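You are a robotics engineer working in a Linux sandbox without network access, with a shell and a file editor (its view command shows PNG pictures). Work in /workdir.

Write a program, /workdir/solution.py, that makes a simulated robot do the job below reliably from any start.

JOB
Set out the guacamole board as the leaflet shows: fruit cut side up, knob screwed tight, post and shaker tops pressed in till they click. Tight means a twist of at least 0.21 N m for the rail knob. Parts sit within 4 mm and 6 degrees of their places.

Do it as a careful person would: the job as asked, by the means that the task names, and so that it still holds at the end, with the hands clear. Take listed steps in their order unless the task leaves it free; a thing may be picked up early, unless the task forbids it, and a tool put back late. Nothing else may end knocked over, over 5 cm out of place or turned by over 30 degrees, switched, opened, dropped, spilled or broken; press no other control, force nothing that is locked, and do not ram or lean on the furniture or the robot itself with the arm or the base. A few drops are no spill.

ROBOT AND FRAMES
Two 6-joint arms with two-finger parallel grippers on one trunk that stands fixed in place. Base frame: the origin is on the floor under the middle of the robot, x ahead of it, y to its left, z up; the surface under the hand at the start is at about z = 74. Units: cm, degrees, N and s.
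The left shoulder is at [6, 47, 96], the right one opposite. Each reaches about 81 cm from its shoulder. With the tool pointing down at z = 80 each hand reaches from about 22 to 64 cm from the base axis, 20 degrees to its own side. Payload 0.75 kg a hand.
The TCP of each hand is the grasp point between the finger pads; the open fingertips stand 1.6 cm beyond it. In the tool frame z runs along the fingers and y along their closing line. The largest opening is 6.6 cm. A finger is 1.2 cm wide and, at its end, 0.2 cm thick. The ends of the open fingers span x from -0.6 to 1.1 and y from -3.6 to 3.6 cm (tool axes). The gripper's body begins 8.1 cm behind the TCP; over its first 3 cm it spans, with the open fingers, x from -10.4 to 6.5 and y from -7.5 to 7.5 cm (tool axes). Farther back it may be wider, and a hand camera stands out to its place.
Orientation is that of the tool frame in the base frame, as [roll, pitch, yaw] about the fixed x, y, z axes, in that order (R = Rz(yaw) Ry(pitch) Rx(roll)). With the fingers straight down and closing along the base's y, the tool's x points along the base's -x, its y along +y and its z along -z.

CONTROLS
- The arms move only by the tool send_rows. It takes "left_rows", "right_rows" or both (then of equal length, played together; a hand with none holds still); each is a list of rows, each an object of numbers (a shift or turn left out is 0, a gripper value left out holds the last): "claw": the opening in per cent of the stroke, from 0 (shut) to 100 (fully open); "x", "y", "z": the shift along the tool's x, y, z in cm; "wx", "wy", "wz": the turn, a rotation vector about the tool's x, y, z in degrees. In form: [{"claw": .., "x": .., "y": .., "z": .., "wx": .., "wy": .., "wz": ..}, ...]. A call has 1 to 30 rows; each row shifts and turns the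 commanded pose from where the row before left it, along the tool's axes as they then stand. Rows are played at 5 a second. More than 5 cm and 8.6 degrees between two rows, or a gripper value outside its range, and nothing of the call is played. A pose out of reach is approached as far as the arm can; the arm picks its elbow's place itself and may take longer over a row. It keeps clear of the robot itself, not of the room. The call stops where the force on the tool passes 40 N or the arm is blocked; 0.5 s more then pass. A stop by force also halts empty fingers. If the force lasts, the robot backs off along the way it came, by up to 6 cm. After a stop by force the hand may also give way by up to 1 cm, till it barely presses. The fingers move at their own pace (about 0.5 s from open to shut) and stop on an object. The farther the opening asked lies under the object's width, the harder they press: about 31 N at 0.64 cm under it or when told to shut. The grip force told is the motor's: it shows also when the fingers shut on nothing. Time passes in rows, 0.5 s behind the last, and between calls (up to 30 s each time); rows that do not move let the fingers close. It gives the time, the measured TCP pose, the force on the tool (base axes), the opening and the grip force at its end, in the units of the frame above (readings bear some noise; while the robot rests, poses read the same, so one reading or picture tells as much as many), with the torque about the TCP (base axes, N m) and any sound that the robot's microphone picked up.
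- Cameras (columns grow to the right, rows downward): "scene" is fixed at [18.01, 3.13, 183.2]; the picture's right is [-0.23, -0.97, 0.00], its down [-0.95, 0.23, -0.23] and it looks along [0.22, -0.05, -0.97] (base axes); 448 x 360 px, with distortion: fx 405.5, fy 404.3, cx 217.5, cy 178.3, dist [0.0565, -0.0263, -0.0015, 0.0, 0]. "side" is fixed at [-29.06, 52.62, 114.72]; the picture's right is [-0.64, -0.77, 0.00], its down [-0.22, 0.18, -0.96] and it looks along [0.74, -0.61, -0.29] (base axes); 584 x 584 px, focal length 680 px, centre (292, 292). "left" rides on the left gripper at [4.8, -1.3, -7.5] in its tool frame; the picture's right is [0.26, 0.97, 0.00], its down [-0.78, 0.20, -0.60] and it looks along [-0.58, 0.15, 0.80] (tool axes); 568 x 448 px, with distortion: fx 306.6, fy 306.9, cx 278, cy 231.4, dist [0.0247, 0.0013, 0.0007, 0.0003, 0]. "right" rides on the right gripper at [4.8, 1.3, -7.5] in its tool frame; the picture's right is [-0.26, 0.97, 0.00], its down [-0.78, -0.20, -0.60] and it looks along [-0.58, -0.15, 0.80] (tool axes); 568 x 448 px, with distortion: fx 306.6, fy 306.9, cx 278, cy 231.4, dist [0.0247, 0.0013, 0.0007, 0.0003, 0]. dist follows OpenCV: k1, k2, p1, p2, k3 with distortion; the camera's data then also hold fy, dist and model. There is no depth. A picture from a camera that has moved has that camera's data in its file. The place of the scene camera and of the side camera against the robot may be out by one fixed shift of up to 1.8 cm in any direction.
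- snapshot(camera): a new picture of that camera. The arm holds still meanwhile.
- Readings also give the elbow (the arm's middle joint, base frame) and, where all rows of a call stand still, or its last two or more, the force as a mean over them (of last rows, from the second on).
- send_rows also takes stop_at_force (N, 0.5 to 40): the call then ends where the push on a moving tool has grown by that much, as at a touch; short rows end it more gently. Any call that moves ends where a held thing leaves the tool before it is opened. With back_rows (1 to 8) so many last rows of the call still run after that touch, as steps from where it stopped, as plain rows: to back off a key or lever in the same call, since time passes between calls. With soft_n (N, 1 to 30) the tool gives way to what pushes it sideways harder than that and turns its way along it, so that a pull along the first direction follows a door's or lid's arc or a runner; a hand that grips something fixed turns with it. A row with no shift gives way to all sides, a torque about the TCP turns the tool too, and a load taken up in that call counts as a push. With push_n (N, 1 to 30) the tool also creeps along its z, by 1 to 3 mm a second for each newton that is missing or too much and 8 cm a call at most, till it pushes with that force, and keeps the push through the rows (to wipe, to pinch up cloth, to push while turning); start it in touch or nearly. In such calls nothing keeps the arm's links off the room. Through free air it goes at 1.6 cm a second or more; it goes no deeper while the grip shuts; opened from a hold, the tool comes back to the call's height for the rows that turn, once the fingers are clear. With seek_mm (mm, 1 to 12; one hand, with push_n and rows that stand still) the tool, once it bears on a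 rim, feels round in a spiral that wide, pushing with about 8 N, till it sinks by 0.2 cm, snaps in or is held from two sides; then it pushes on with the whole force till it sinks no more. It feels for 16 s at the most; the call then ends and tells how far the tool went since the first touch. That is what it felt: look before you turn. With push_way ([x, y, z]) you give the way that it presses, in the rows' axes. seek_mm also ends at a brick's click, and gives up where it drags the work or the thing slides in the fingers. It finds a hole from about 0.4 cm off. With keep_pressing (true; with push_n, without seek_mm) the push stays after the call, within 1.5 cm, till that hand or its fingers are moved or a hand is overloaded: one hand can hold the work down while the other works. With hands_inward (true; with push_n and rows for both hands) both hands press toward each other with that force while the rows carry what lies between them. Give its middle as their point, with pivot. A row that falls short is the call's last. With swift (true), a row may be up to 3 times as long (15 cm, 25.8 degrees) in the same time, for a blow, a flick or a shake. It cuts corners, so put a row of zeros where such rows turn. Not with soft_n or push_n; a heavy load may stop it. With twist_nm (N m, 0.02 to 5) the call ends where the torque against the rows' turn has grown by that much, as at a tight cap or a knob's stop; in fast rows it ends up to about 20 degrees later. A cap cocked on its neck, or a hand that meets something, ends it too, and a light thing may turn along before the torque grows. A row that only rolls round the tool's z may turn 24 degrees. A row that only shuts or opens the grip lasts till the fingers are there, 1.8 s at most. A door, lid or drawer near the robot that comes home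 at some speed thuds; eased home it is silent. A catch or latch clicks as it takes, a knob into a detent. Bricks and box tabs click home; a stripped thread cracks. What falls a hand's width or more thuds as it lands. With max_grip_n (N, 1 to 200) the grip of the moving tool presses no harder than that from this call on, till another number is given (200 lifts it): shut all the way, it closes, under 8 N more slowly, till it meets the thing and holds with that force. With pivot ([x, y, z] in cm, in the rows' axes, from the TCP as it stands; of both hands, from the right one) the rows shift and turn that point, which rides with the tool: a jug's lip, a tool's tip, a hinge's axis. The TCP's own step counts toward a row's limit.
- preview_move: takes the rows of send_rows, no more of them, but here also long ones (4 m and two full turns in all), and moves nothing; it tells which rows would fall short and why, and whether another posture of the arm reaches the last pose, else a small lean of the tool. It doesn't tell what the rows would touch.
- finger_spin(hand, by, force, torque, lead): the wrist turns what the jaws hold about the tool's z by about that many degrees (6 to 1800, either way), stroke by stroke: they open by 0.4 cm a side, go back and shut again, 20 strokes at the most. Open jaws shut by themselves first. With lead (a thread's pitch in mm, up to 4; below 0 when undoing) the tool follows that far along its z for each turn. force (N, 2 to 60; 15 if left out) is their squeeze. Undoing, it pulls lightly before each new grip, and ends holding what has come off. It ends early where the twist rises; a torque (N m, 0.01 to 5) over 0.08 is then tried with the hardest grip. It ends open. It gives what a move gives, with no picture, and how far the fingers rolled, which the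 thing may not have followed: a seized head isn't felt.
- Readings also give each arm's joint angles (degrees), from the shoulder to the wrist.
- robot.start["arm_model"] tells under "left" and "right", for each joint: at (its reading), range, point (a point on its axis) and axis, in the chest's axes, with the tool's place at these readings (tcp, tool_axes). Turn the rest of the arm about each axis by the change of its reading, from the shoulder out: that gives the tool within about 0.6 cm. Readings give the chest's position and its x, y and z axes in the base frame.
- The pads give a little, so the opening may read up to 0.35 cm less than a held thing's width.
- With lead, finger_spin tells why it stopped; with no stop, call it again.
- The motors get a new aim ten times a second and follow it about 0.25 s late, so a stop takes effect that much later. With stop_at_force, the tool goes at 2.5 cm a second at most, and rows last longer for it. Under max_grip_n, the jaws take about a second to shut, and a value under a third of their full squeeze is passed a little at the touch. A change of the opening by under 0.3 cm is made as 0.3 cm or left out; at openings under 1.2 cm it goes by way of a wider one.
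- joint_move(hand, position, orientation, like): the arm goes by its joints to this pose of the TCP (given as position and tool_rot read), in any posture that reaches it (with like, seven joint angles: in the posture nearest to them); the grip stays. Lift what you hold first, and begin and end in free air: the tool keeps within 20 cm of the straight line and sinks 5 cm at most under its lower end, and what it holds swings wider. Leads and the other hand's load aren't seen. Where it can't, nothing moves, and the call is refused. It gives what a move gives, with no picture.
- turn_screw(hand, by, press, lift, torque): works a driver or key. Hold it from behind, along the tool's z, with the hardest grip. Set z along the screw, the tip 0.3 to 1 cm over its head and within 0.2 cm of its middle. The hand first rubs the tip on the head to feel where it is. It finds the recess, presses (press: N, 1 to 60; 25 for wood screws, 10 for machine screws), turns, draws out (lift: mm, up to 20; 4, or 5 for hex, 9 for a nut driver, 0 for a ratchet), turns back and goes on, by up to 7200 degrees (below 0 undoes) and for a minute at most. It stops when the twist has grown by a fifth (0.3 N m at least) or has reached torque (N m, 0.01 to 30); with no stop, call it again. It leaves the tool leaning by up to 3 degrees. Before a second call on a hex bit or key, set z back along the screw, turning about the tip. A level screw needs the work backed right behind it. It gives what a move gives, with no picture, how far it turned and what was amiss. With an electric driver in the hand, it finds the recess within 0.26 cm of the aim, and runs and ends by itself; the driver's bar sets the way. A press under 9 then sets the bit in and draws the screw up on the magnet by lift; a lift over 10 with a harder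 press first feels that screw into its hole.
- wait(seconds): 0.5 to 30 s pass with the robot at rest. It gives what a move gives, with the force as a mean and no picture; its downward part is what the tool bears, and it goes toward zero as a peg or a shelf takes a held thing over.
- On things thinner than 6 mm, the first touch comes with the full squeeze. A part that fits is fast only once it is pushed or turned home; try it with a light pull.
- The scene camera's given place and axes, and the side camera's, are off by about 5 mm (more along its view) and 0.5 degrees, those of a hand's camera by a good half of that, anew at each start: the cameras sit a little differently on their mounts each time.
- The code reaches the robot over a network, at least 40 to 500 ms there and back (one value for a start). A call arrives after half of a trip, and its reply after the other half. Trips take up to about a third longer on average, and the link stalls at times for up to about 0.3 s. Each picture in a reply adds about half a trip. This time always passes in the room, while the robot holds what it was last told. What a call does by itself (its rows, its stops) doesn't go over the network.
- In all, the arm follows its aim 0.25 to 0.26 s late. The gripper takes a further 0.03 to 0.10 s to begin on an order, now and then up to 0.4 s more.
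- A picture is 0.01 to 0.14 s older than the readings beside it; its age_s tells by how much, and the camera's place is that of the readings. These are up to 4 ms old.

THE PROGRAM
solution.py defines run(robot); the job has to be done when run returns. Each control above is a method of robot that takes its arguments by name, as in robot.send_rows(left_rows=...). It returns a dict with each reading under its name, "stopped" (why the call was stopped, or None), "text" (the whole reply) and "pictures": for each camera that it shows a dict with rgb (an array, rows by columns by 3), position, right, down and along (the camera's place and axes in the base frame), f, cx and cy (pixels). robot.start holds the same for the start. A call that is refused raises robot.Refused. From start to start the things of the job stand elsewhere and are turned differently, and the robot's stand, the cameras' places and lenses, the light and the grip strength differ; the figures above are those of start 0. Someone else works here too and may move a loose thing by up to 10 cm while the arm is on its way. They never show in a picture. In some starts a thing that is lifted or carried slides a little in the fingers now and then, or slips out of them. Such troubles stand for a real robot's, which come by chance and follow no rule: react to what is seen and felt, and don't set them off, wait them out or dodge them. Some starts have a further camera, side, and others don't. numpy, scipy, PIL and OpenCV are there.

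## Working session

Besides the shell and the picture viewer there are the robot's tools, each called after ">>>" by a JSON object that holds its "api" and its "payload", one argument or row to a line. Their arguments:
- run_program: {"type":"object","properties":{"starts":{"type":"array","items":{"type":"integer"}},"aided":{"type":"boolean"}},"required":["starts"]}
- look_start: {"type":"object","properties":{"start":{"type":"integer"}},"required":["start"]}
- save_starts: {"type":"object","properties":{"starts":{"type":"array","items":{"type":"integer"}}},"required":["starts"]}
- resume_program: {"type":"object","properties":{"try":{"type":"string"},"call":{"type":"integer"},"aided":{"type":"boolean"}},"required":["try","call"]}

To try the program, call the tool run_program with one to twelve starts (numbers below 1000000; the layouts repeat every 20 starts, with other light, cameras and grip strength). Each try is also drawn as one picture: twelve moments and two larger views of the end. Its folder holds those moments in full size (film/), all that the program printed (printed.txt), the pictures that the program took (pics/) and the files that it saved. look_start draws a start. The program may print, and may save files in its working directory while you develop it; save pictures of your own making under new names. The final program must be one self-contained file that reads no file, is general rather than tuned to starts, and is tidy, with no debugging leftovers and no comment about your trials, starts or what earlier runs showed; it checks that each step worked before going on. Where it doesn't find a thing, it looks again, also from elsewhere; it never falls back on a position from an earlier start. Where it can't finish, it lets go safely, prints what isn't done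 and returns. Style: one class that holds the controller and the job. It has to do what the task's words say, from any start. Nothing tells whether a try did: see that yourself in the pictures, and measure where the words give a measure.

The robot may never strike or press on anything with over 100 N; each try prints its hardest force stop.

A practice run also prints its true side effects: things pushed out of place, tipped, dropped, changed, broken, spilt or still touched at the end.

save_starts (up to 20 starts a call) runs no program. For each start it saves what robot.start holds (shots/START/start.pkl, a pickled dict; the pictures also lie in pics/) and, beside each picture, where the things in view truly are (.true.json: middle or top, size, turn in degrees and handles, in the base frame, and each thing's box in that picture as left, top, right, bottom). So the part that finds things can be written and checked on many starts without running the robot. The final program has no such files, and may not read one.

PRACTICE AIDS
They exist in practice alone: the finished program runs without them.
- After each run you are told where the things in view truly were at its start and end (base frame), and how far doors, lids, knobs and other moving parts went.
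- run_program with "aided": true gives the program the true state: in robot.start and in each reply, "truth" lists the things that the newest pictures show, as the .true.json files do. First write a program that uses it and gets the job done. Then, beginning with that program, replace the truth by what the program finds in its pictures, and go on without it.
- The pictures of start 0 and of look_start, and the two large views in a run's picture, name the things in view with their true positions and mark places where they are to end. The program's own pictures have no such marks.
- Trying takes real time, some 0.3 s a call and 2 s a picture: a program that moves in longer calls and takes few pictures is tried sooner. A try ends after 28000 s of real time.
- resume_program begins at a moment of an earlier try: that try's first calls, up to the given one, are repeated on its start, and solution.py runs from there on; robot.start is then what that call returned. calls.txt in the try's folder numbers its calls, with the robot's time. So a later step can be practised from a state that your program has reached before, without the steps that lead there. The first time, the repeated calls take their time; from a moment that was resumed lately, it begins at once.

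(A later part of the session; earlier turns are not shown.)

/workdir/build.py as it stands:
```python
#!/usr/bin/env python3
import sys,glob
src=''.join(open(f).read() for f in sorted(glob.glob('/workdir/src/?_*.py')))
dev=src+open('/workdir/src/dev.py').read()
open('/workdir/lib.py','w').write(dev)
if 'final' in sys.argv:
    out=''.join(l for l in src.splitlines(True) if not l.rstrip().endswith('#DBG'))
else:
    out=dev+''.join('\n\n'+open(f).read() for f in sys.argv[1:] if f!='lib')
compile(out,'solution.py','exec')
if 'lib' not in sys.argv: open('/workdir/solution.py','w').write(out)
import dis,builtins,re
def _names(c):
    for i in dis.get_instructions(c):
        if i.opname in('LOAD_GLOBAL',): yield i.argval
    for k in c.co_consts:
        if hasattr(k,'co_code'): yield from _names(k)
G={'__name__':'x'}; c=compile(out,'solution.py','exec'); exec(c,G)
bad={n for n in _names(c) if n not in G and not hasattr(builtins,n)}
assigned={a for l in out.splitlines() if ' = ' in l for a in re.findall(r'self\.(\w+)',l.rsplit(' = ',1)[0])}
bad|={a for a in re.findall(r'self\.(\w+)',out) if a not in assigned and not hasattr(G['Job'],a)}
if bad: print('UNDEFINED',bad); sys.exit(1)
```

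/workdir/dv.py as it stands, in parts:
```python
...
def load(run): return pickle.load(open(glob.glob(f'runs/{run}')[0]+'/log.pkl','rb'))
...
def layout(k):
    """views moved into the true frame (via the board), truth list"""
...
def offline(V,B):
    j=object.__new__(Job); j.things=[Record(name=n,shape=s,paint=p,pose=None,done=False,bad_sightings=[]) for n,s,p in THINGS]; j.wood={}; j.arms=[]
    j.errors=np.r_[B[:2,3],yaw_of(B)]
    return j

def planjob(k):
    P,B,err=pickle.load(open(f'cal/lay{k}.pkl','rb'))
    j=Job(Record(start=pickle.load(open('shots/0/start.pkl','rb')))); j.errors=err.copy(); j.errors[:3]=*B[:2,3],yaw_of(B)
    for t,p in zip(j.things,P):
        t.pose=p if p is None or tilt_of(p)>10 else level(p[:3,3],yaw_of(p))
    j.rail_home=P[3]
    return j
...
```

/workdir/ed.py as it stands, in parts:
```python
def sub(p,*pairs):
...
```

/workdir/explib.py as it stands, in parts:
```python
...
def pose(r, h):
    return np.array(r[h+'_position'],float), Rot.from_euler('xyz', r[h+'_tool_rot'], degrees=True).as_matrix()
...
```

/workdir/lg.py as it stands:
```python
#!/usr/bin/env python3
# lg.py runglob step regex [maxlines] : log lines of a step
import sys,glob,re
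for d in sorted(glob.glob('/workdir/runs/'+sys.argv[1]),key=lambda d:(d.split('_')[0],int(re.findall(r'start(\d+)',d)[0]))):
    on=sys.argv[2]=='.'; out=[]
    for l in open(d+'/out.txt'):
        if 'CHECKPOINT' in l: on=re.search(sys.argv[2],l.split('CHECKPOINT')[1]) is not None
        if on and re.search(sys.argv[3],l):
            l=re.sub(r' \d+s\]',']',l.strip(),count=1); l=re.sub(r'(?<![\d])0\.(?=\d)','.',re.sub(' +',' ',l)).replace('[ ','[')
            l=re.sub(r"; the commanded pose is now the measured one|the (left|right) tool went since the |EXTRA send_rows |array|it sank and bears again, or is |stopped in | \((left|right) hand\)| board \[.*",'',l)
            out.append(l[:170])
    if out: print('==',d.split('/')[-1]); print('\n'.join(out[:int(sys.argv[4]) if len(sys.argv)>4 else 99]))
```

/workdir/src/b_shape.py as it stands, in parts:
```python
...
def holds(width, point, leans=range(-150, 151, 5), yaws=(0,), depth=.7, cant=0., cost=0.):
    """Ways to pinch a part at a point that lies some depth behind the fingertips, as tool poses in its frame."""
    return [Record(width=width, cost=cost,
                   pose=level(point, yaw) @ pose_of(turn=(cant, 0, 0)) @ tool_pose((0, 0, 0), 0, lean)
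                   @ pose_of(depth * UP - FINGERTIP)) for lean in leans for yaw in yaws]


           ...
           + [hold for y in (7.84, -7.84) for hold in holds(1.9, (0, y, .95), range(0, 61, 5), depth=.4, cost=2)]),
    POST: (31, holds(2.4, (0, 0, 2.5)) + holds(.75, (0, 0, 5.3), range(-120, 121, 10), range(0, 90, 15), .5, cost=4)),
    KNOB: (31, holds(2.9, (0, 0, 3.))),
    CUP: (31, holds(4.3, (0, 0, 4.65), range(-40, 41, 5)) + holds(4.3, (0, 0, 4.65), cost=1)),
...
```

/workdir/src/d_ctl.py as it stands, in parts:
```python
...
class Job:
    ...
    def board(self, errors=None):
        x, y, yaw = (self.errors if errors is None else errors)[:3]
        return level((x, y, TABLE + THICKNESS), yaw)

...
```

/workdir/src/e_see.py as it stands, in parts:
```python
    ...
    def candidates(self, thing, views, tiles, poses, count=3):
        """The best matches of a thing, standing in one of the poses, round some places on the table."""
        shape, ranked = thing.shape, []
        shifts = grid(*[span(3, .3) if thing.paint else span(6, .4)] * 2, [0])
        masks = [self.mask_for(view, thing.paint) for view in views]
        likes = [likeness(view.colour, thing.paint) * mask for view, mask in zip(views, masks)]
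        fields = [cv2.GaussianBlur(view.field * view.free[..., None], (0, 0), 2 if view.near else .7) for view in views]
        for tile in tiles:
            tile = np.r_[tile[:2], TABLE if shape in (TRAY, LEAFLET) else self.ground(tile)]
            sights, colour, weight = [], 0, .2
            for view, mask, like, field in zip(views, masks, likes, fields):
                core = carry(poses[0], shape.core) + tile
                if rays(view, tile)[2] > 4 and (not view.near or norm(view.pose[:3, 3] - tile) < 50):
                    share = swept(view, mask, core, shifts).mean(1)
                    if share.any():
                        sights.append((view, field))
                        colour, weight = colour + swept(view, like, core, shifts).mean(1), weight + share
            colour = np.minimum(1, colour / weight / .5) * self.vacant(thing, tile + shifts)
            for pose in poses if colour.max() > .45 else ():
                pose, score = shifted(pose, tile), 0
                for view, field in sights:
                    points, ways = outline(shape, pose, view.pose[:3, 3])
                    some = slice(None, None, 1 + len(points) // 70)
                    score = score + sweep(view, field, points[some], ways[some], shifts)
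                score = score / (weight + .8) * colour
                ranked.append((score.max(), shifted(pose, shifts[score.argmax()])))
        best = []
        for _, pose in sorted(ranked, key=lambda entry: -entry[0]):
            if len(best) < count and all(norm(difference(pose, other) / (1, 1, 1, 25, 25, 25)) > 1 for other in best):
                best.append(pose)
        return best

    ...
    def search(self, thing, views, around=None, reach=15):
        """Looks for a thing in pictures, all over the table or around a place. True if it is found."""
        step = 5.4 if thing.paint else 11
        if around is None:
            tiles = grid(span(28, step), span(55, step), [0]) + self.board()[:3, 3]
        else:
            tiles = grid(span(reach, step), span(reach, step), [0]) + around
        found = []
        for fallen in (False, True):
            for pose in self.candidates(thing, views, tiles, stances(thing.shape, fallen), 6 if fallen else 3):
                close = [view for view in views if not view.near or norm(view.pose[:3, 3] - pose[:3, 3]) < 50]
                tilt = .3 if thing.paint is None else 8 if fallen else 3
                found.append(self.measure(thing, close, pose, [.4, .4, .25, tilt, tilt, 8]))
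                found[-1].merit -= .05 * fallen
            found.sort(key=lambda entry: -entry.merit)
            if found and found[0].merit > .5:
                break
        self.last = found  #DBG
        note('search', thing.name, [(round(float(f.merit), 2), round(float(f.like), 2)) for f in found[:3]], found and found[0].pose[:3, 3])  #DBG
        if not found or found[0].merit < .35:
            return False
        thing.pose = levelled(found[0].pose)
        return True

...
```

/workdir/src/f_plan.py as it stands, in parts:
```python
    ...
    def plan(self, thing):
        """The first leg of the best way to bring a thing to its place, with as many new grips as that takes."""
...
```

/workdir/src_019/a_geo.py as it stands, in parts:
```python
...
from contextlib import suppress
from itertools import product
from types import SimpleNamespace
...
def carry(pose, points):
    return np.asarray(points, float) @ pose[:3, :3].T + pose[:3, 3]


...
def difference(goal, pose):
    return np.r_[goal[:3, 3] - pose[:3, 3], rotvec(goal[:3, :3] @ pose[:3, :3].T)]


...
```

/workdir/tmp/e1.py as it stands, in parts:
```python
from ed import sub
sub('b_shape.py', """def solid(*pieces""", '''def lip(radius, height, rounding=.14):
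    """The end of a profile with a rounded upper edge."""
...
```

```bash
cd /workdir && cat > tmp/e.py <<'E'
import sys; sys.path.insert(0,'/workdir')
from ed import sub
sub('a_geo.py',"import product","import groupby, product")
sub('e_see.py',"        for tile in tiles:\n","        groups = [list(group) for _, group in groupby(poses, lambda pose: round(pose[2, 3], 1))]\n        for tile, group in product(tiles, groups):\n",
"carry(poses[0], shape.core)","carry(group[0], shape.core)","for pose in poses if colour.max()","for pose in group if colour.max()",
("            if len(best) < count and all(","        return best"),
"""            gaps = np.reshape([difference(pose, other) for other in best], (-1, 6))
            if (norm(gaps / (1, 1, 1, 25, 25, 25), axis=1) > 1).all() and (norm(gaps[:, :3], axis=1) < 9).sum() < 3:
                best.append(pose)
            if len(best) == count:
                break
""","6 if fallen else 3","12 if fallen else 3")
sub('b_shape.py',"range(0, 90, 15), .5, cost=4)),","range(0, 90, 15), .5, cost=4)\n           + holds(3., (0, 0, 2.), range(-150, 151, 10), (45,), cost=8)),")
sub('f_plan.py',"[:18:2]","[:36:2]")
E
python tmp/e.py && ./build.py lib; cat > cal/d6.py <<'E'
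from dv import *
import os,time
for k in map(int,sys.argv[1:]):
    V,T,B=layout(k); j=offline(V,B); L=pickle.load(open(f'cal/lay{k}.pkl','rb'))
    for th,p in zip(j.things,L[0]): th.pose=p
    post=j.things[-1]; post.pose=None; t0=time.time(); j.search(post,V); print(time.time()-t0)
    L[0][-1]=post.pose; pickle.dump(L,open(f'cal/lay{k}.pkl','wb'))
    j=planjob(k); post=j.post
    for _ in range(5):
        t0=time.time(); leg=j.plan(post)
        if leg is None: print('NONE'); break
        post.pose=j.board()@leg.target; print(leg.arm.side,leg.width,leg.final,np.array(leg.costs),post.pose[:3,3],post.pose[:3,2],round(time.time()-t0))
        if leg.final: break
E
ulimit -v 3000000; ./py cal/d6.py 19 & ./py cal/d6.py 3 > tmp/o1; wait; cat tmp/o1
```

```text
[0 0s] search post [(0.55, 0.44), (0.32, 0.39), (0.29, 0.42)] [66.32 18.71 75.41]
42.10611844062805
[0 0s] plan post 41.93 146
left 3.0 False [9.51 8.4 ] [41.58 -2.15 78.06] [ 0.77 -0.64  0.  ] 2
[0 0s] plan post 19.01 146
right 0.75 True [5.38 8.63] [62.48 -8.65 75.35] [-0. -0.  1.] 2
[0 0s] search post [(0.47, 0.49), (0.46, 0.58), (0.37, 0.44)] [59.99 30.15 75.34]
48.81407642364502
[0 0s] plan post 14.55 146
left 2.4 False [0.29 0.14] [38.33  4.59 77.56] [ 0.17 -0.98  0.  ] 2
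[0 0s] plan post 9.11 2
right 2.4 True [1.23 2.88] [55.9  -4.7  75.35] [0. 0. 1.] 0
```

```bash
cd /workdir && ./build.py
```

```text
(no output)
```

>>> {"api": "run_program", "payload": {
  "starts": [100,102,103,105,106,107,108,109,111,113,116,119],
  "aided": true
}}

```text
start 100: the program ran to its end; ended at 1085 s after 684 calls; force stops 0; side effects: none; picture: runs/020_start100/film.png
truly, at the start (base frame, cm): guacamole board middle [49.4, -8.3, 75.2], turned -92.0 degrees; cup rail middle [30.2, -8.5, 74.6], turned -90.0 degrees; onion cup middle [54.7, -35.2, 77.1], turned -90.0 degrees; tomato cup middle [45.8, 17.9, 77.1], turned -90.0 degrees; cilantro cup middle [38.2, 18.0, 77.1], turned -90.0 degrees; chili cup middle [57.0, -44.7, 77.1], turned -139.0 degrees; stone mortar middle [56.2, 31.0, 77.3], turned -145.0 degrees; stone pestle middle [47.2, -47.2, 78.0], turned -90.0 degrees; halved avocado middle [39.1, 27.9, 75.9], turned 90.0 degrees; halved lime middle [37.8, -33.3, 75.8], turned 3.0 degrees; halved avocado middle [31.7, 28.0, 75.9], turned 90.0 degrees; halved lime middle [33.8, -44.6, 75.8], turned -90.0 degrees; salt pot middle [48.6, -33.4, 76.6], turned 65.0 degrees; pepper pot middle [49.3, -40.2, 76.6], turned 6.0 degrees; rail post middle [62.0, 14.9, 76.9], turned 73.0 degrees; rail knob middle [29.6, 19.8, 76.3], turned -124.0 degrees
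truly, at the end (base frame, cm): guacamole board middle [49.3, -8.3, 75.2], turned -92.0 degrees; cup rail middle [57.1, -8.7, 79.2], turned 88.0 degrees; onion cup middle [57.5, 2.2, 78.9], turned 11.0 degrees; tomato cup middle [57.3, -4.0, 78.9], turned 175.0 degrees; cilantro cup middle [57.0, -13.4, 78.9], turned -87.0 degrees; chili cup middle [56.7, -19.6, 78.9], turned -96.0 degrees; stone mortar middle [45.1, -8.1, 78.2], turned -90.0 degrees; stone pestle middle [50.6, -14.8, 78.8], turned -106.0 degrees; halved avocado middle [41.7, 3.4, 76.7], turned 86.0 degrees; halved lime middle [40.7, -16.7, 76.7], turned -19.0 degrees; halved avocado middle [49.0, 2.9, 76.7], turned 86.0 degrees; halved lime middle [40.5, -22.7, 76.7], turned 37.0 degrees; salt pot middle [46.7, -18.2, 77.4], turned 110.0 degrees; pepper pot middle [46.4, -23.2, 77.4], turned 66.0 degrees; rail post middle [57.1, -8.7, 78.2], turned -2.0 degrees; rail knob middle [57.1, -8.7, 81.6], turned 162.0 degrees
The board is set out.

start 102: the program ran to its end; ended at 1303 s after 769 calls; force stops 0; side effects: none; picture: runs/020_start102/film.png
truly, at the start (base frame, cm): guacamole board middle [54.5, -4.1, 75.2], turned -89.0 degrees; cup rail middle [35.4, -5.2, 74.6], turned -99.0 degrees; onion cup middle [58.9, -30.4, 77.1], turned -92.0 degrees; tomato cup middle [52.4, 23.0, 77.1], turned -70.0 degrees; cilantro cup middle [45.1, 23.8, 77.1], turned -86.0 degrees; chili cup middle [73.2, -31.6, 76.6], turned 10.0 degrees; stone mortar middle [63.5, 38.7, 77.3], turned 92.0 degrees; stone pestle middle [51.1, -42.2, 78.0], turned -92.0 degrees; halved avocado middle [45.1, 33.8, 75.9], turned 94.0 degrees; halved lime middle [38.0, -30.4, 75.8],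 turned -92.0 degrees; halved avocado middle [37.8, 33.2, 75.9], turned 94.0 degrees; halved lime middle [34.8, -40.8, 75.9], turned 160.0 degrees; salt pot middle [51.7, -34.5, 76.6], turned -137.0 degrees; pepper pot middle [44.3, -36.8, 76.6], turned 132.0 degrees; rail post middle [60.4, 22.2, 77.4], turned 32.0 degrees; rail knob middle [35.7, 20.4, 76.3], turned -117.0 degrees
truly, at the end (base frame, cm): guacamole board middle [54.4, -4.1, 75.2], turned -89.0 degrees; cup rail middle [62.1, -4.1, 79.2], turned -91.0 degrees; onion cup middle [62.2, 6.8, 78.9], turned -48.0 degrees; tomato cup middle [62.1, 0.7, 78.9], turned 173.0 degrees; cilantro cup middle [62.1, -8.8, 78.9], turned -134.0 degrees; chili cup middle [62.1, -15.0, 78.9], turned 53.0 degrees; stone mortar middle [50.1, -4.2, 78.2], turned 33.0 degrees; stone pestle middle [56.0, -10.5, 78.8], turned -55.0 degrees; halved avocado middle [53.5, 7.1, 76.7], turned 90.0 degrees; halved lime middle [46.3, -19.0, 76.7], turned 15.0 degrees; halved avocado middle [46.2, 7.1, 76.7], turned 91.0 degrees; halved lime middle [46.3, -13.0, 76.7], turned 137.0 degrees; salt pot middle [52.2, -14.2, 77.4], turned -88.0 degrees; pepper pot middle [52.3, -19.2, 77.4], turned 175.0 degrees; rail post middle [62.2, -4.1, 78.2], turned 0.0 degrees; rail knob middle [62.2, -4.1, 81.6], turned -159.0 degrees
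Trying again: the avocado has turned too far in the fingers.
The board is set out.

start 103: the program ran to its end; ended at 584 s after 375 calls; force stops 0; side effects: none; picture: runs/020_start103/film.png
truly, at the start (base frame, cm): guacamole board middle [48.1, -4.8, 75.2], turned -89.0 degrees; cup rail middle [30.8, -4.9, 74.6], turned -90.0 degrees; onion cup middle [65.5, -39.6, 76.6], turned 0.0 degrees; tomato cup middle [47.4, 22.8, 77.1], turned -88.0 degrees; cilantro cup middle [39.8, 22.5, 77.1], turned -88.0 degrees; chili cup middle [65.1, -31.1, 76.6], turned -157.0 degrees; stone mortar middle [51.2, 32.6, 77.4], turned -88.0 degrees; stone pestle middle [47.2, -42.2, 78.0], turned -90.0 degrees; halved avocado middle [40.2, 32.5, 75.9], turned 92.0 degrees; halved lime middle [33.8, -30.8, 75.8], turned -90.0 degrees; halved avocado middle [32.8, 32.2, 75.9], turned 92.0 degrees; halved lime middle [31.6, -38.5, 75.8], turned -2.0 degrees; salt pot middle [47.4, -29.4, 76.6], turned -90.0 degrees; pepper pot middle [47.4, -35.8, 76.6], turned -90.0 degrees; rail post middle [63.1, 29.4, 75.2], turned -102.0 degrees; rail knob middle [31.4, 23.0, 76.3], turned 165.0 degrees
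truly, at the end (base frame, cm): guacamole board middle [48.1, -4.8, 75.2], turned -89.0 degrees; cup rail middle [30.8, -4.9, 74.6], turned -90.0 degrees; onion cup middle [65.5, -39.6, 76.6], turned 0.0 degrees; tomato cup middle [47.4, 22.8, 77.1], turned -88.0 degrees; cilantro cup middle [39.8, 22.5, 77.1], turned -88.0 degrees; chili cup middle [65.3, -31.0, 76.6], turned -157.0 degrees; stone mortar middle [43.9, -4.8, 78.2], turned 151.0 degrees; stone pestle middle [49.8, -11.3, 78.8], turned -119.0 degrees; halved avocado middle [40.1, 6.4, 76.7], turned 91.0 degrees; halved lime middle [40.0, -19.7, 76.7], turned 5.0 degrees; halved avocado middle [47.2, 6.3, 76.7], turned 90.0 degrees; halved lime middle [39.9, -13.8, 76.7], turned 79.0 degrees; salt pot middle [45.9, -14.9, 77.4], turned -41.0 degrees; pepper pot middle [46.0, -19.9, 77.4], turned -35.0 degrees; rail post middle [63.1, 29.4, 75.2], turned -102.0 degrees; rail knob middle [31.4, 23.0, 76.3], turned 165.0 degrees
Trying again: the post is not seen where it was.
Trying again: the post is not seen where it was.
Trying again: the arm was stopped on its way.
Not done: post, rail, knob, onion cup, tomato cup, cilantro cup, chili cup.

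start 105: the program ran to its end; ended at 1244 s after 706 calls; force stops 0; side effects: none; picture: runs/020_start105/film.png
truly, at the start (base frame, cm): guacamole board middle [49.1, -9.0, 75.2], turned -95.0 degrees; cup rail middle [29.7, -12.2, 74.6], turned -92.0 degrees; onion cup middle [55.4, -32.5, 77.1], turned 44.0 degrees; tomato cup middle [46.4, 19.4, 77.1], turned -93.0 degrees; cilantro cup middle [38.8, 19.9, 77.1], turned -93.0 degrees; chili cup middle [68.3, -44.8, 76.6], turned -9.0 degrees; stone mortar middle [53.9, 30.8, 77.4], turned -111.0 degrees; stone pestle middle [47.2, -47.2, 78.0], turned -90.0 degrees; halved avocado middle [40.2, 29.7, 75.9], turned 87.0 degrees; halved lime middle [32.4, -34.3, 75.8], turned 149.0 degrees; halved avocado middle [32.8, 30.2, 75.9], turned 87.0 degrees; halved lime middle [35.3, -46.6, 75.8], turned 164.0 degrees; salt pot middle [47.4, -34.4, 76.6], turned -90.0 degrees; pepper pot middle [47.4, -40.8, 76.6], turned -90.0 degrees; rail post middle [55.9, 19.1, 77.4], turned 94.0 degrees; rail knob middle [31.3, 18.7, 76.3], turned -27.0 degrees
truly, at the end (base frame, cm): guacamole board middle [48.9, -9.1, 75.2], turned -95.0 degrees; cup rail middle [56.7, -9.7, 79.2], turned 85.0 degrees; onion cup middle [57.6, 1.1, 78.9], turned 139.0 degrees; tomato cup middle [57.0, -5.0, 78.9], turned -32.0 degrees; cilantro cup middle [56.2, -14.5, 78.9], turned -108.0 degrees; chili cup middle [55.7, -20.6, 78.9], turned 30.0 degrees; stone mortar middle [44.8, -8.7, 78.2], turned -94.0 degrees; stone pestle middle [49.9, -15.6, 78.8], turned -107.0 degrees; halved avocado middle [40.3, 29.9, 76.0], turned 91.0 degrees; halved lime middle [39.3, -23.1, 76.7], turned 75.0 degrees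; halved avocado middle [41.8, 2.8, 76.7], turned 84.0 degrees; halved lime middle [40.0, -17.0, 76.7], turned -165.0 degrees; salt pot middle [45.8, -18.9, 77.4], turned -89.0 degrees; pepper pot middle [45.4, -23.8, 77.4], turned -39.0 degrees; rail post middle [56.7, -9.7, 78.2], turned -3.0 degrees; rail knob middle [56.7, -9.7, 81.6], turned -77.0 degrees
Trying again: the salt pot slipped out of the fingers.
Trying again: the avocado is not seen where it was.
Trying again: the avocado has turned too far in the fingers.
Not done: avocado.

start 106: the program ran to its end; ended at 1569 s after 901 calls; force stops 0; side effects: gt onion is still touched; picture: runs/020_start106/film.png
truly, at the start (base frame, cm): guacamole board middle [54.2, -3.7, 75.2], turned -88.0 degrees; cup rail middle [35.8, -0.7, 74.6], turned -89.0 degrees; onion cup middle [59.7, -30.2, 77.1], turned -90.0 degrees; tomato cup middle [52.3, 20.9, 77.1], turned -12.0 degrees; cilantro cup middle [44.2, 22.2, 77.1], turned -87.0 degrees; chili cup middle [73.6, -37.0, 76.6], turned 15.0 degrees; stone mortar middle [56.7, 39.8, 77.3], turned -63.0 degrees; stone pestle middle [55.4, -41.7, 78.0], turned 40.0 degrees; halved avocado middle [44.5, 32.2, 75.9], turned 93.0 degrees; halved lime middle [38.8, -30.8, 75.8], turned -90.0 degrees; halved avocado middle [34.8, 31.1, 75.9], turned -88.0 degrees; halved lime middle [38.5, -43.8, 75.8], turned -54.0 degrees; salt pot middle [52.4, -29.4, 76.6], turned -90.0 degrees; pepper pot middle [54.0, -34.6, 76.6], turned 69.0 degrees; rail post middle [66.4, 25.2, 76.9], turned 9.0 degrees; rail knob middle [37.0, 21.9, 76.3], turned -87.0 degrees
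truly, at the end (base frame, cm): guacamole board middle [53.9, -3.9, 75.2], turned -89.0 degrees; cup rail middle [61.9, -3.5, 79.3], turned -88.0 degrees; onion cup middle [61.6, 7.2, 80.5], turned -47.0 degrees; tomato cup middle [61.7, 1.2, 78.9], turned -99.0 degrees; cilantro cup middle [62.1, -8.2, 78.9], turned -146.0 degrees; chili cup middle [62.3, -14.4, 78.9], turned 59.0 degrees; stone mortar middle [49.6, -4.0, 78.2], turned 151.0 degrees; stone pestle middle [55.6, -10.3, 78.8], turned 79.0 degrees; halved avocado middle [53.0, 7.4, 76.7], turned 90.0 degrees; halved lime middle [45.9, -19.0, 76.7], turned -57.0 degrees; halved avocado middle [45.7, 7.1, 76.7], turned 91.0 degrees; halved lime middle [46.0, -12.8, 76.7], turned -27.0 degrees; salt pot middle [52.0, -13.9, 77.4], turned -44.0 degrees; pepper pot middle [54.0, -34.6, 76.6], turned 69.0 degrees; rail post middle [61.9, -3.6, 78.4], turned 180.0 degrees; rail knob middle [62.0, -3.4, 81.7], turned -169.0 degrees
Trying again: the knob slipped out of the fingers.
Trying again: the onion cup slipped out of the fingers.
Trying again: the cilantro cup is not seen where it was.
Trying again: the cilantro cup has turned too far in the fingers.
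Trying again: the onion cup did not go in.
CRASH ply = getattr(self.robot, control)(**arguments)
  File "solution.py", line 1802, in f
    if _tm.time() - _LOG.t0 > _LOG.cap or _LOG.calls > _LOG.most: raise TimeoutError('dev cap')
                                                                  ^^^^^^^^^^^^^^^^^^^^^^^^^^^^^
TimeoutError: dev cap

start 107: the program ran to its end; ended at 1191 s after 749 calls; force stops 0; side effects: none; picture: runs/020_start107/film.png
truly, at the start (base frame, cm): guacamole board middle [52.9, -2.2, 75.2], turned -90.0 degrees; cup rail middle [34.4, -5.1, 74.6], turned -89.0 degrees; onion cup middle [67.4, -31.5, 76.6], turned -171.0 degrees; tomato cup middle [51.1, 25.2, 77.1], turned -87.0 degrees; cilantro cup middle [44.0, 24.2, 77.1], turned -30.0 degrees; chili cup middle [57.8, -32.8, 77.1], turned 173.0 degrees; stone mortar middle [57.6, 38.3, 77.4], turned -80.0 degrees; stone pestle middle [52.2, -42.2, 78.0], turned -90.0 degrees; halved avocado middle [43.9, 34.8, 75.9], turned 93.0 degrees; halved lime middle [38.8, -30.8, 75.8], turned -90.0 degrees; halved avocado middle [36.5, 34.5, 75.9], turned 93.0 degrees; halved lime middle [38.2, -42.2, 75.8], turned 108.0 degrees; salt pot middle [51.3, -27.1, 76.6], turned 47.0 degrees; pepper pot middle [58.5, -41.2, 76.6], turned -7.0 degrees; rail post middle [67.7, 21.2, 76.9], turned 129.0 degrees; rail knob middle [35.4, 21.6, 76.3], turned -119.0 degrees
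truly, at the end (base frame, cm): guacamole board middle [52.8, -2.2, 75.2], turned -90.0 degrees; cup rail middle [60.6, -2.3, 79.2], turned -90.0 degrees; onion cup middle [60.5, 8.6, 78.9], turned -107.0 degrees; tomato cup middle [60.5, 2.4, 78.9], turned -56.0 degrees; cilantro cup middle [60.6, -7.1, 78.9], turned -37.0 degrees; chili cup middle [60.6, -13.2, 78.9], turned -152.0 degrees; stone mortar middle [48.6, -2.2, 78.2], turned -89.0 degrees; stone pestle middle [54.3, -8.7, 78.8], turned -51.0 degrees; halved avocado middle [52.0, 9.1, 76.7], turned 89.0 degrees; halved lime middle [44.5, -16.9, 76.7], turned 16.0 degrees; halved avocado middle [44.7, 9.1, 76.7], turned 90.0 degrees; halved lime middle [44.6, -11.0, 76.7], turned -173.0 degrees; salt pot middle [50.5, -12.3, 77.4], turned 42.0 degrees; pepper pot middle [50.4, -17.3, 77.4], turned 80.0 degrees; rail post middle [60.6, -2.3, 78.2], turned 87.0 degrees; rail knob middle [60.6, -2.3, 81.6], turned 109.0 degrees
Trying again: the salt pot slipped out of the fingers.
Trying again: the pepper pot slipped out of the fingers.
Trying again: the avocado has turned too far in the fingers.
The board is set out.

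start 108: the program ran to its end; ended at 1144 s after 642 calls; force stops 0; side effects: none; picture: runs/020_start108/film.png
truly, at the start (base frame, cm): guacamole board middle [48.8, -8.8, 75.2], turned -88.0 degrees; cup rail middle [30.6, -8.1, 74.6], turned -89.0 degrees; onion cup middle [53.2, -34.4, 77.1], turned -88.0 degrees; tomato cup middle [47.6, 19.0, 77.1], turned -106.0 degrees; cilantro cup middle [39.3, 16.8, 77.1], turned -91.0 degrees; chili cup middle [53.5, -42.2, 77.1], turned -88.0 degrees; stone mortar middle [53.3, 29.0, 77.4], turned 11.0 degrees; stone pestle middle [46.2, -46.7, 78.0], turned -88.0 degrees; halved avocado middle [40.4, 26.7, 75.9], turned 89.0 degrees; halved lime middle [32.4, -35.9, 75.8], turned -88.0 degrees; halved avocado middle [33.0, 26.9, 75.9], turned 89.0 degrees; halved lime middle [32.7, -44.7, 75.8], turned -88.0 degrees; salt pot middle [47.4, -32.9, 76.6], turned 32.0 degrees; pepper pot middle [46.2, -40.3, 76.6], turned -88.0 degrees; rail post middle [62.7, 17.3, 76.9], turned 129.0 degrees; rail knob middle [32.5, 15.6, 76.3], turned -169.0 degrees
truly, at the end (base frame, cm): guacamole board middle [48.4, -9.0, 75.2], turned -88.0 degrees; cup rail middle [56.2, -8.8, 79.2], turned -88.0 degrees; onion cup middle [55.7, 2.1, 78.9], turned 15.0 degrees; tomato cup middle [55.9, -4.1, 78.9], turned 157.0 degrees; cilantro cup middle [56.4, -13.5, 78.9], turned -91.0 degrees; chili cup middle [56.5, -19.7, 78.9], turned -38.0 degrees; stone mortar middle [44.1, -9.1, 78.2], turned 32.0 degrees; stone pestle middle [50.2, -15.3, 78.8], turned -93.0 degrees; halved avocado middle [47.4, 2.5, 76.7], turned 92.0 degrees; halved lime middle [40.7, -23.8, 76.7], turned 19.0 degrees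; halved avocado middle [40.2, 2.0, 76.7], turned 90.0 degrees; halved lime middle [40.3, -18.1, 76.7], turned 1.0 degrees; salt pot middle [46.4, -19.1, 77.4], turned 84.0 degrees; pepper pot middle [46.5, -24.0, 77.4], turned -22.0 degrees; rail post middle [56.2, -8.7, 78.2], turned 91.0 degrees; rail knob middle [56.2, -8.7, 81.6], turned 134.0 degrees
The board is set out.

start 109: the program ran to its end; ended at 1004 s after 628 calls; force stops 0; side effects: none; picture: runs/020_start109/film.png
truly, at the start (base frame, cm): guacamole board middle [48.1, -7.2, 75.2], turned -89.0 degrees; cup rail middle [29.7, -8.2, 74.6], turned -92.0 degrees; onion cup middle [63.7, -34.2, 76.6], turned 45.0 degrees; tomato cup middle [48.8, 22.1, 77.1], turned 11.0 degrees; cilantro cup middle [40.2, 17.8, 77.1], turned -90.0 degrees; chili cup middle [53.3, -38.9, 77.1], turned -76.0 degrees; stone mortar middle [54.4, 36.6, 77.1], turned 114.0 degrees; stone pestle middle [38.1, -43.7, 78.0], turned 151.0 degrees; halved avocado middle [41.0, 27.8, 75.9], turned 90.0 degrees; halved lime middle [32.2, -35.6, 75.8], turned -92.0 degrees; halved avocado middle [33.6, 27.8, 75.9], turned 90.0 degrees; halved lime middle [31.9, -44.4, 75.8], turned -92.0 degrees; salt pot middle [45.8, -34.7, 76.6], turned -92.0 degrees; pepper pot middle [45.6, -41.1, 76.6], turned -92.0 degrees; rail post middle [62.8, 21.6, 76.9], turned -5.0 degrees; rail knob middle [32.9, 15.9, 76.3], turned -126.0 degrees
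truly, at the end (base frame, cm): guacamole board middle [48.0, -7.2, 75.2], turned -89.0 degrees; cup rail middle [55.8, -7.1, 79.2], turned 90.0 degrees; onion cup middle [55.9, 3.8, 78.9], turned 109.0 degrees; tomato cup middle [55.8, -2.4, 78.9], turned 40.0 degrees; cilantro cup middle [55.8, -11.8, 78.9], turned -98.0 degrees; chili cup middle [55.8, -18.0, 78.9], turned -37.0 degrees; stone mortar middle [43.7, -7.2, 78.2], turned 31.0 degrees; stone pestle middle [49.6, -13.6, 78.8], turned 135.0 degrees; halved avocado middle [47.2, 4.1, 76.7], turned 90.0 degrees; halved lime middle [39.8, -22.2, 76.7], turned 14.0 degrees; halved avocado middle [39.9, 4.0, 76.7], turned 91.0 degrees; halved lime middle [39.9, -16.1, 76.7], turned 5.0 degrees; salt pot middle [45.8, -17.3, 77.4], turned -54.0 degrees; pepper pot middle [45.9, -22.2, 77.4], turned -28.0 degrees; rail post middle [55.8, -7.1, 78.2], turned -88.0 degrees; rail knob middle [55.8, -7.1, 81.6], turned -171.0 degrees
The board is set out.

start 111: the program ran to its end; ended at 1593 s after 901 calls; force stops 0; side effects: none; picture: runs/020_start111/film.png
truly, at the start (base frame, cm): guacamole board middle [49.8, -9.6, 75.2], turned -92.0 degrees; cup rail middle [31.5, -13.4, 74.6], turned -85.0 degrees; onion cup middle [55.1, -38.3, 77.1], turned -170.0 degrees; tomato cup middle [45.9, 16.7, 77.1], turned -94.0 degrees; cilantro cup middle [36.4, 17.5, 77.1], turned 179.0 degrees; chili cup middle [65.4, -35.3, 76.6], turned -119.0 degrees; stone mortar middle [51.7, 35.2, 77.1], turned -27.0 degrees; stone pestle middle [47.2, -47.2, 78.0], turned -90.0 degrees; halved avocado middle [39.8, 27.1, 75.9], turned 86.0 degrees; halved lime middle [54.1, -45.6, 75.8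], turned 91.0 degrees; halved avocado middle [32.4, 27.6, 75.9], turned 86.0 degrees; halved lime middle [31.7, -40.7, 75.8], turned -86.0 degrees; salt pot middle [41.7, -35.4, 76.6], turned -61.0 degrees; pepper pot middle [48.6, -38.0, 76.6], turned 100.0 degrees; rail post middle [62.2, 19.3, 76.9], turned -37.0 degrees; rail knob middle [31.1, 17.8, 76.3], turned -94.0 degrees
truly, at the end (base frame, cm): guacamole board middle [49.7, -9.6, 75.2], turned -92.0 degrees; cup rail middle [57.5, -9.9, 79.2], turned -92.0 degrees; onion cup middle [58.0, 1.0, 78.9], turned -77.0 degrees; tomato cup middle [57.7, -5.2, 78.9], turned 157.0 degrees; cilantro cup middle [57.3, -14.6, 78.9], turned 178.0 degrees; chili cup middle [57.1, -20.8, 78.9], turned -86.0 degrees; stone mortar middle [52.0, 36.6, 77.5], turned -29.0 degrees; stone pestle middle [51.1, -16.1, 78.8], turned -53.0 degrees; halved avocado middle [42.3, 1.9, 76.7], turned 89.0 degrees; halved lime middle [41.2, -18.1, 76.7], turned 107.0 degrees; halved avocado middle [49.5, 1.6, 76.7], turned 86.0 degrees; halved lime middle [41.1, -24.1, 76.7], turned 31.0 degrees; salt pot middle [47.2, -19.5, 77.4], turned -40.0 degrees; pepper pot middle [47.0, -24.6, 77.4], turned 146.0 degrees; rail post middle [57.5, -9.9, 78.2], turned -91.0 degrees; rail knob middle [57.5, -9.9, 81.6], turned -149.0 degrees
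Trying again: the mortar is not seen where it was.
CRASH ply = getattr(self.robot, control)(**arguments)
  File "solution.py", line 1802, in f
    if _tm.time() - _LOG.t0 > _LOG.cap or _LOG.calls > _LOG.most: raise TimeoutError('dev cap')
                                                                  ^^^^^^^^^^^^^^^^^^^^^^^^^^^^^
TimeoutError: dev cap

start 113: the program ran to its end; ended at 1086 s after 691 calls; force stops 0; side effects: none; picture: runs/020_start113/film.png
truly, at the start (base frame, cm): guacamole board middle [49.7, -7.4, 75.2], turned -92.0 degrees; cup rail middle [31.8, -9.3, 74.6], turned 89.0 degrees; onion cup middle [64.3, -41.1, 76.6], turned -17.0 degrees; tomato cup middle [46.1, 20.6, 77.1], turned 158.0 degrees; cilantro cup middle [38.1, 16.3, 77.1], turned 128.0 degrees; chili cup middle [53.9, -44.0, 77.1], turned -93.0 degrees; stone mortar middle [48.7, 30.8, 77.4], turned 168.0 degrees; stone pestle middle [46.1, -47.7, 78.0], turned -93.0 degrees; halved avocado middle [38.6, 27.9, 75.9], turned 89.0 degrees; halved lime middle [33.4, -35.6, 75.8], turned -93.0 degrees; halved avocado middle [31.2, 28.1, 75.9], turned 89.0 degrees; halved lime middle [30.0, -43.8, 75.9], turned -168.0 degrees; salt pot middle [47.0, -35.0, 76.6], turned -93.0 degrees; pepper pot middle [46.7, -41.3, 76.6], turned -93.0 degrees; rail post middle [61.0, 17.0, 76.9], turned 62.0 degrees; rail knob middle [28.1, 20.1, 76.3], turned 103.0 degrees
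truly, at the end (base frame, cm): guacamole board middle [49.4, -7.5, 75.2], turned -92.0 degrees; cup rail middle [57.3, -7.8, 79.2], turned 88.0 degrees; onion cup middle [57.7, 3.0, 78.9], turned -14.0 degrees; tomato cup middle [57.4, -3.2, 78.9], turned 53.0 degrees; cilantro cup middle [57.1, -12.6, 78.9], turned 132.0 degrees; chili cup middle [56.8, -18.8, 78.9], turned -108.0 degrees; stone mortar middle [45.2, -7.3, 78.2], turned -91.0 degrees; stone pestle middle [50.8, -14.1, 78.8], turned -116.0 degrees; halved avocado middle [41.9, 4.0, 76.7], turned 88.0 degrees; halved lime middle [40.7, -16.1, 76.7], turned -88.0 degrees; halved avocado middle [49.0, 3.8, 76.7], turned 89.0 degrees; halved lime middle [40.6, -21.8, 76.7], turned -44.0 degrees; salt pot middle [46.8, -17.5, 77.4], turned -58.0 degrees; pepper pot middle [46.6, -22.5, 77.4], turned -38.0 degrees; rail post middle [57.2, -7.9, 78.2], turned -1.0 degrees; rail knob middle [57.2, -7.9, 81.6], turned 53.0 degrees
Trying again: the chili cup slipped out of the fingers.
The board is set out.

start 116: the program ran to its end; ended at 1518 s after 737 calls; force stops 0; side effects: none; picture: runs/020_start116/film.png
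truly, at the start (base frame, cm): guacamole board middle [48.3, -7.8, 75.2], turned -93.0 degrees; cup rail middle [29.7, -8.0, 74.6], turned -93.0 degrees; onion cup middle [71.6, -34.7, 76.6], turned 107.0 degrees; tomato cup middle [46.8, 18.5, 77.1], turned -87.0 degrees; cilantro cup middle [39.2, 18.1, 77.1], turned -87.0 degrees; chili cup middle [62.0, -43.6, 76.6], turned -123.0 degrees; stone mortar middle [53.2, 30.5, 77.4], turned -60.0 degrees; stone pestle middle [47.2, -47.2, 78.0], turned -90.0 degrees; halved avocado middle [39.9, 30.2, 75.9], turned 78.0 degrees; halved lime middle [33.8, -35.8, 75.8], turned -90.0 degrees; halved avocado middle [32.1, 27.8, 75.9], turned 93.0 degrees; halved lime middle [34.6, -47.1, 75.8], turned -75.0 degrees; salt pot middle [52.4, -33.9, 76.6], turned -54.0 degrees; pepper pot middle [47.4, -40.8, 76.6], turned -90.0 degrees; rail post middle [62.2, 17.0, 76.9], turned -137.0 degrees; rail knob middle [29.7, 20.6, 76.3], turned 80.0 degrees
truly, at the end (base frame, cm): guacamole board middle [48.2, -7.8, 75.2], turned -93.0 degrees; cup rail middle [56.0, -8.2, 79.2], turned -93.0 degrees; onion cup middle [56.5, 2.7, 78.9], turned 176.0 degrees; tomato cup middle [56.3, -3.5, 78.9], turned 168.0 degrees; cilantro cup middle [55.8, -12.9, 78.9], turned -96.0 degrees; chili cup middle [55.4, -19.0, 78.9], turned -75.0 degrees; stone mortar middle [44.1, -7.6, 78.2], turned -91.0 degrees; stone pestle middle [49.6, -14.3, 78.8], turned -116.0 degrees; halved avocado middle [40.6, 3.9, 76.7], turned 87.0 degrees; halved lime middle [39.3, -22.0, 76.7], turned 17.0 degrees; halved avocado middle [47.8, 3.5, 76.7], turned 88.0 degrees; halved lime middle [39.6, -16.2, 76.7], turned 27.0 degrees; salt pot middle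 [45.6, -17.7, 77.4], turned -19.0 degrees; pepper pot middle [45.4, -22.6, 77.4], turned -32.0 degrees; rail post middle [56.0, -8.2, 78.2], turned 179.0 degrees; rail knob middle [56.0, -8.2, 81.6], turned 5.0 degrees
Trying again: the fingers missed the onion cup.
Trying again: the mortar did not go in.
The board is set out.

start 119: the program ran to its end; ended at 1256 s after 776 calls; force stops 0; side effects: none; picture: runs/020_start119/film.png
truly, at the start (base frame, cm): guacamole board middle [54.7, -9.2, 75.2], turned -86.0 degrees; cup rail middle [35.1, -7.0, 74.6], turned -96.0 degrees; onion cup middle [58.6, -35.4, 77.1], turned -90.0 degrees; tomato cup middle [51.8, 15.6, 77.1], turned -54.0 degrees; cilantro cup middle [45.2, 17.8, 77.1], turned -90.0 degrees; chili cup middle [71.9, -39.1, 76.6], turned 178.0 degrees; stone mortar middle [60.8, 31.8, 77.4], turned 128.0 degrees; stone pestle middle [54.6, -46.0, 78.0], turned -55.0 degrees; halved avocado middle [46.0, 27.8, 75.9], turned 90.0 degrees; halved lime middle [37.7, -36.0, 75.8], turned -90.0 degrees; halved avocado middle [38.6, 27.8, 75.9], turned 90.0 degrees; halved lime middle [35.3, -48.9, 75.8], turned 0.0 degrees; salt pot middle [52.9, -34.3, 76.6], turned -149.0 degrees; pepper pot middle [52.7, -40.0, 76.6], turned -6.0 degrees; rail post middle [69.3, 18.6, 76.2], turned 105.0 degrees; rail knob middle [38.0, 17.8, 76.3], turned -90.0 degrees
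truly, at the end (base frame, cm): guacamole board middle [54.3, -9.2, 75.2], turned -87.0 degrees; cup rail middle [62.0, -8.8, 79.2], turned -87.0 degrees; onion cup middle [61.5, 2.1, 78.9], turned -4.0 degrees; tomato cup middle [61.8, -4.1, 78.9], turned -124.0 degrees; cilantro cup middle [62.3, -13.4, 78.9], turned -94.0 degrees; chili cup middle [62.7, -19.7, 78.9], turned -130.0 degrees; stone mortar middle [50.0, -9.4, 78.2], turned 153.0 degrees; stone pestle middle [56.2, -15.5, 78.8], turned -72.0 degrees; halved avocado middle [45.8, 1.6, 76.7], turned 93.0 degrees; halved lime middle [46.9, -24.4, 76.7], turned -156.0 degrees; halved avocado middle [52.8, 2.0, 76.7], turned 91.0 degrees; halved lime middle [46.8, -18.5, 76.7], turned 82.0 degrees; salt pot middle [52.6, -19.3, 77.4], turned -127.0 degrees; pepper pot middle [53.0, -24.4, 77.4], turned 59.0 degrees; rail post middle [62.1, -8.8, 78.2], turned -175.0 degrees; rail knob middle [62.1, -8.8, 81.6], turned -144.0 degrees
Trying again: the avocado has turned too far in the fingers.
The board is set out.
```

```bash
cd /workdir; ./lg.py '020_start103' 'post' '.' 75 | cut -c1-150; ./lg.py '020*' 'avoc|cila' 'no room' 
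```

```text
== 020_start103
[35] CHECKPOINT post
[35] travel left [12. 22. 98.] clear 79.50 rows 0 10 0 leeway 33.87
[37] glance board .88 [-0. -0. 0. -0. 0. -.01]
[37] glance []
[37] TRUTH rail post [15.37 34.03 -1.15] foot -2.35 yaw -13.00 tilt 90
[37] believed [15.83 -27.31 -3.01] 81.24 .00
[37] plan post 55.13 38
[37] LEG post right False lean 10.00 [38.71 4.1 ]
[37] travel right [64.59 -31.83 84.22] clear 82.05 rows 0 14 0 leeway 15.48
[39] view right False q .74 seen .02 sup 15.53 False
[39] refind post [.38 .32 .35 .3 ] [-.22 -.09 .1 0. 0. -1.43] like .10
[39] pick miss [-.34 .13 -4.35 .17 -.1 -1.27]
[41] view right False q .56 seen .02 sup 9.03 False
[41] refind post [.31 .24 .32 .25] [-.17 -.03 .39 0. 0. 2.46] like .33
[41] TROUBLE the post is not seen where it was
[42] travel right [59.22 -36.51 84.75] clear 82.20 rows 0 4 0 leeway 18.75
[44] view right False q .83 seen .01 sup 10.74 False
[44] travel right [58.96 -27.78 84.75] clear 81.89 rows 0 12 0 leeway 27.00
[46] view right False q .00 seen .00 sup .00 False
[46] refind post [.33 .32 .24 .27] [.26 .09 -.15 0. 0. -2.36] like .50
[46] travel right [55.06 -26.3 93.77] clear 79.37 rows 0 4 0 leeway 27.16
[48] innov [-.01 .03 -.06 -.04 .06 -.02]
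[48] view right True q .82 seen .05 sup 30.24 False
[48] travel right [60.29 -42.06 93.77] clear 82.05 rows 0 14 0 leeway 21.75
[50] innov [.01 .09 -.03 -.13 -0. -.03]
[50] view right True q .87 seen .36 sup 247.15 False
[50] travel right [54.14 -23.6 92.12] clear 82.01 rows 0 16 0 leeway 22.71
[52] view right False q .75 seen .02 sup 14.20 False
[52] travel right [12. -22. 98.] clear 79.42 rows 0 12 0 leeway 33.60
[54] search post [(.38, .54), (.38, .53), (.31, .33)] [53.14 -14.05 76.43]
[54] TRUTH rail post [15.36 34.04 -1.15] foot -2.35 yaw -13.00 tilt 90
[54] believed [4.71 -9.34 .08] 69.88 .00
[54] plan post 7.33 2
[54] LEG post right True lean 30.00 [.66 1.68]
[54] travel right [53.11 -14.22 84.32] clear 85.38 rows 0 11 1 leeway 32.11
[56] innov [-.04 .14 -.05 .17 .2 .05]
[56] view right True q .94 seen .40 sup 268.59 False
[56] refind post [.15 .13 .19 .14] [-.32 .36 .14 0. 0. 4. ] like .13
[56] TROUBLE the post is not seen where it was
[57] travel right [51.02 -20.51 87.74] clear 80.55 rows 0 4 0 leeway 34.85
[59] innov [.03 .02 -.02 .21 .06 -.05]
[59] view right True q .90 seen .64 sup 420.83 False
[59] travel right [47.17 -10.85 87.74] clear 79.46 rows 0 15 0 leeway 30.10
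[61] innov [.06 -.01 .05 .06 .21 .05]
[61] view right True q .96 seen .44 sup 304.05 False
[61] refind post [.2 .13 .15 .13] [-.1 .17 -.14 0. 0. -4.13] like .33
[61] travel right [43.06 -10.08 96.12] clear 79.38 rows 0 4 0 leeway 30.22
[63] innov [.12 -.03 .07 .09 .21 -.06]
[63] view right True q .93 seen .72 sup 500.03 False
[63] travel right [52.82 -24.91 96.12] clear 80.62 rows 0 15 0 leeway 30.42
[65] innov [.07 -.02 0. .08 .15 .05]
[65] view right True q .90 seen .93 sup 649.28 False
[65] travel right [38.96 -19.73 92.51] clear 80.62 rows 0 11 0 leeway 29.64
[67] innov [.05 -.03 .04 .16 .19 .04]
[67] view right True q .94 seen .64 sup 471.67 False
[67] travel right [12. -22. 98.] clear 79.41 rows 0 8 0 leeway 31.34
[69] search post [(.37, .48), (.32, .55), (.32, .66)] [63.24 -31.59 75.15]
[69] TRUTH rail post [15.35 34.05 -1.15] foot -2.35 yaw -13.00 tilt 90
[69] believed [14.62 -26.96 -1.2 ] -14.70 93.00
[69] plan post 1000.00 146
[69] DONE post False
[333] CHECKPOINT post
[333] travel right [12. -22. 98.] clear 83.69 rows 0 9 0 leeway 33.54
[335] glance board .87 [.01 .07 -0. -0. 0. .11]
[335] glance []
[335] TRUTH rail post [15.33 34.05 -1.15] foot -2.35 yaw -13.00 tilt 90
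[335] believed [14.6 -26.87 -1.2 ] -14.66 93.00
[335] plan post 1000.00 7
[335] DONE post False
[354] CHECKPOINT post
[354] travel right [12. -22. 98.] clear 81.13 rows 0 9 0 leeway 33.56
[356] glance board .87 [.01 .06 -0. -0. 0. .09]
[356] glance []
[356] TRUTH rail post [15.33 34.05 -1.15] foot -2.35 yaw -13.00 tilt 90
[356] believed [14.6 -26.88 -1.2 ] -14.67 93.00
== 020_start102
[697] no room .43 -20.35
== 020_start105
[607] no room -.47 -20.26
== 020_start106
[484] no room -.49 -20.37
== 020_start107
[670] no room 1.28 14.16
== 020_start119
[716] no room -.28 -20.41
```

```bash
cd /workdir && ./lg.py '020_start105' 'avoc' 'LEG|TRUTH|believed|refind|grip|line up|room|TROUBLE|plan|search|closed|DONE|SET' 50 | cut -c1-150
```

```text
== 020_start105
[583] TRUTH halved avocado [-12.01 37.91 -.45] foot -1.85 yaw 182.00 tilt 0
[583] believed [-12.09 37.96 -1.47] 1.19 .00
[583] plan avocado 10.53 62
[583] LEG avocado left True lean 20.00 [2.02 3.51]
[585] refind avocado [.78 .71 .78 .7 ] [.05 .28 .05 0. 0. 1.98] like .72
[587] refind avocado [.2 .22 .29 .21] [-.69 .45 .21 0. 0. .86] like .54
[587] TROUBLE the avocado is not seen where it was
[592] refind avocado [.38 .55 .36 .71] [.74 -.3 .02 -10.82 -27.98 5.89] like .46
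[592] TRUTH halved avocado [-11.92 38.12 -.35] foot -3.55 yaw 186.00 tilt 31
[592] believed [-11.3 38. -1.4] 9.19 29.98
[592] plan avocado 1000.00 62
[592] DONE avocado False
[599] refind avocado [.72 .71 .73 .72] [-.09 .02 -.01 .26 -.14 .97] like .43
[599] TRUTH halved avocado [-19.42 37.77 -.45] foot -1.85 yaw 182.00 tilt 0
[599] believed [-19.4 37.77 -1.45] 2.87 .00
[599] plan avocado 15.07 62
[599] LEG avocado left True lean -5.00 [8.55 1.53]
[601] refind avocado [.66 .62 .66 .61] [-.08 .04 -.11 0. 0. -2.19] like .69
[603] refind avocado [.59 .54 .68 .64] [-.01 .12 .1 0. 0. 2.77] like .68
[605] closed 5.17 4.50 [.13 -.18 .19 -0. .12 2.29]
[607] grip .72 .87 [-.58 .03 .5 -.11 -12.31 2.24]
[607] line up [-.04 1.05 -.2 12.03 -1.81 2.3 ]
[607] no room -.47 -20.26
[607] TROUBLE the avocado has turned too far in the fingers
[610] grip .74 .86 [-.03 -.09 -.15 1.52 -1.54 .78]
[610] line up [-.06 .38 -.66 1.38 -2.63 .17]
[612] grip .76 .87 [0. -.03 -.01 .62 -.06 .27]
[612] line up [-.07 .2 -.02 .33 -1.08 .45]
[625] refind avocado [.74 .7 .75 .71] [.22 .03 -.02 -1.9 -2.95 .63] like .75
[625] TRUTH halved avocado [-19.44 38.07 -.45] foot -1.85 yaw 184.00 tilt 0
[625] believed [-19.56 38.27 -1.61] 4.00 .00
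[625] plan avocado 11.30 62
[625] LEG avocado left True lean -25.00 [5.11 1.19]
[627] refind avocado [.76 .62 .77 .64] [.06 -.13 .31 0. 0. 2.28] like .69
[629] refind avocado [.67 .64 .67 .62] [0. .01 -.05 0. 0. -.04] like .71
[630] closed 5.25 4.30 [.14 -.07 .05 .27 -.32 -.1 ]
[632] grip .73 .87 [-.28 -.06 .29 .14 1.42 1.63]
[632] line up [.18 .16 -.41 .94 1.15 1.93]
[642] grip .76 .87 [.18 .03 .11 -.56 4.6 -.49]
[642] TRUTH halved avocado [-7.99 11.15 .35] foot -1.05 yaw 178.00 tilt 1
[645] refind avocado [.61 .59 .61 .59] [0. .17 -.26 1.83 -1.32 -.16] like .71
[645] SET avocado True True [-.03 .12 -.19 -0. 0. -1.42]
[645] TRUTH halved avocado [-8.1 11.25 .35] foot -1.05 yaw 179.00 tilt 1
[645] DONE avocado True
[666] TRUTH halved avocado [-11.93 38.11 -.35] foot -3.55 yaw 186.00 tilt 31
[666] believed [-11.41 37.99 -1.41] 10.10 30.04
[666] plan avocado 1000.00 62
[666] DONE avocado False
[687] TRUTH halved avocado [-11.93 38.11 -.35] foot -3.55 yaw 186.00 tilt 31
[687] believed [-11.42 37.99 -1.41] 10.10 30.04
```

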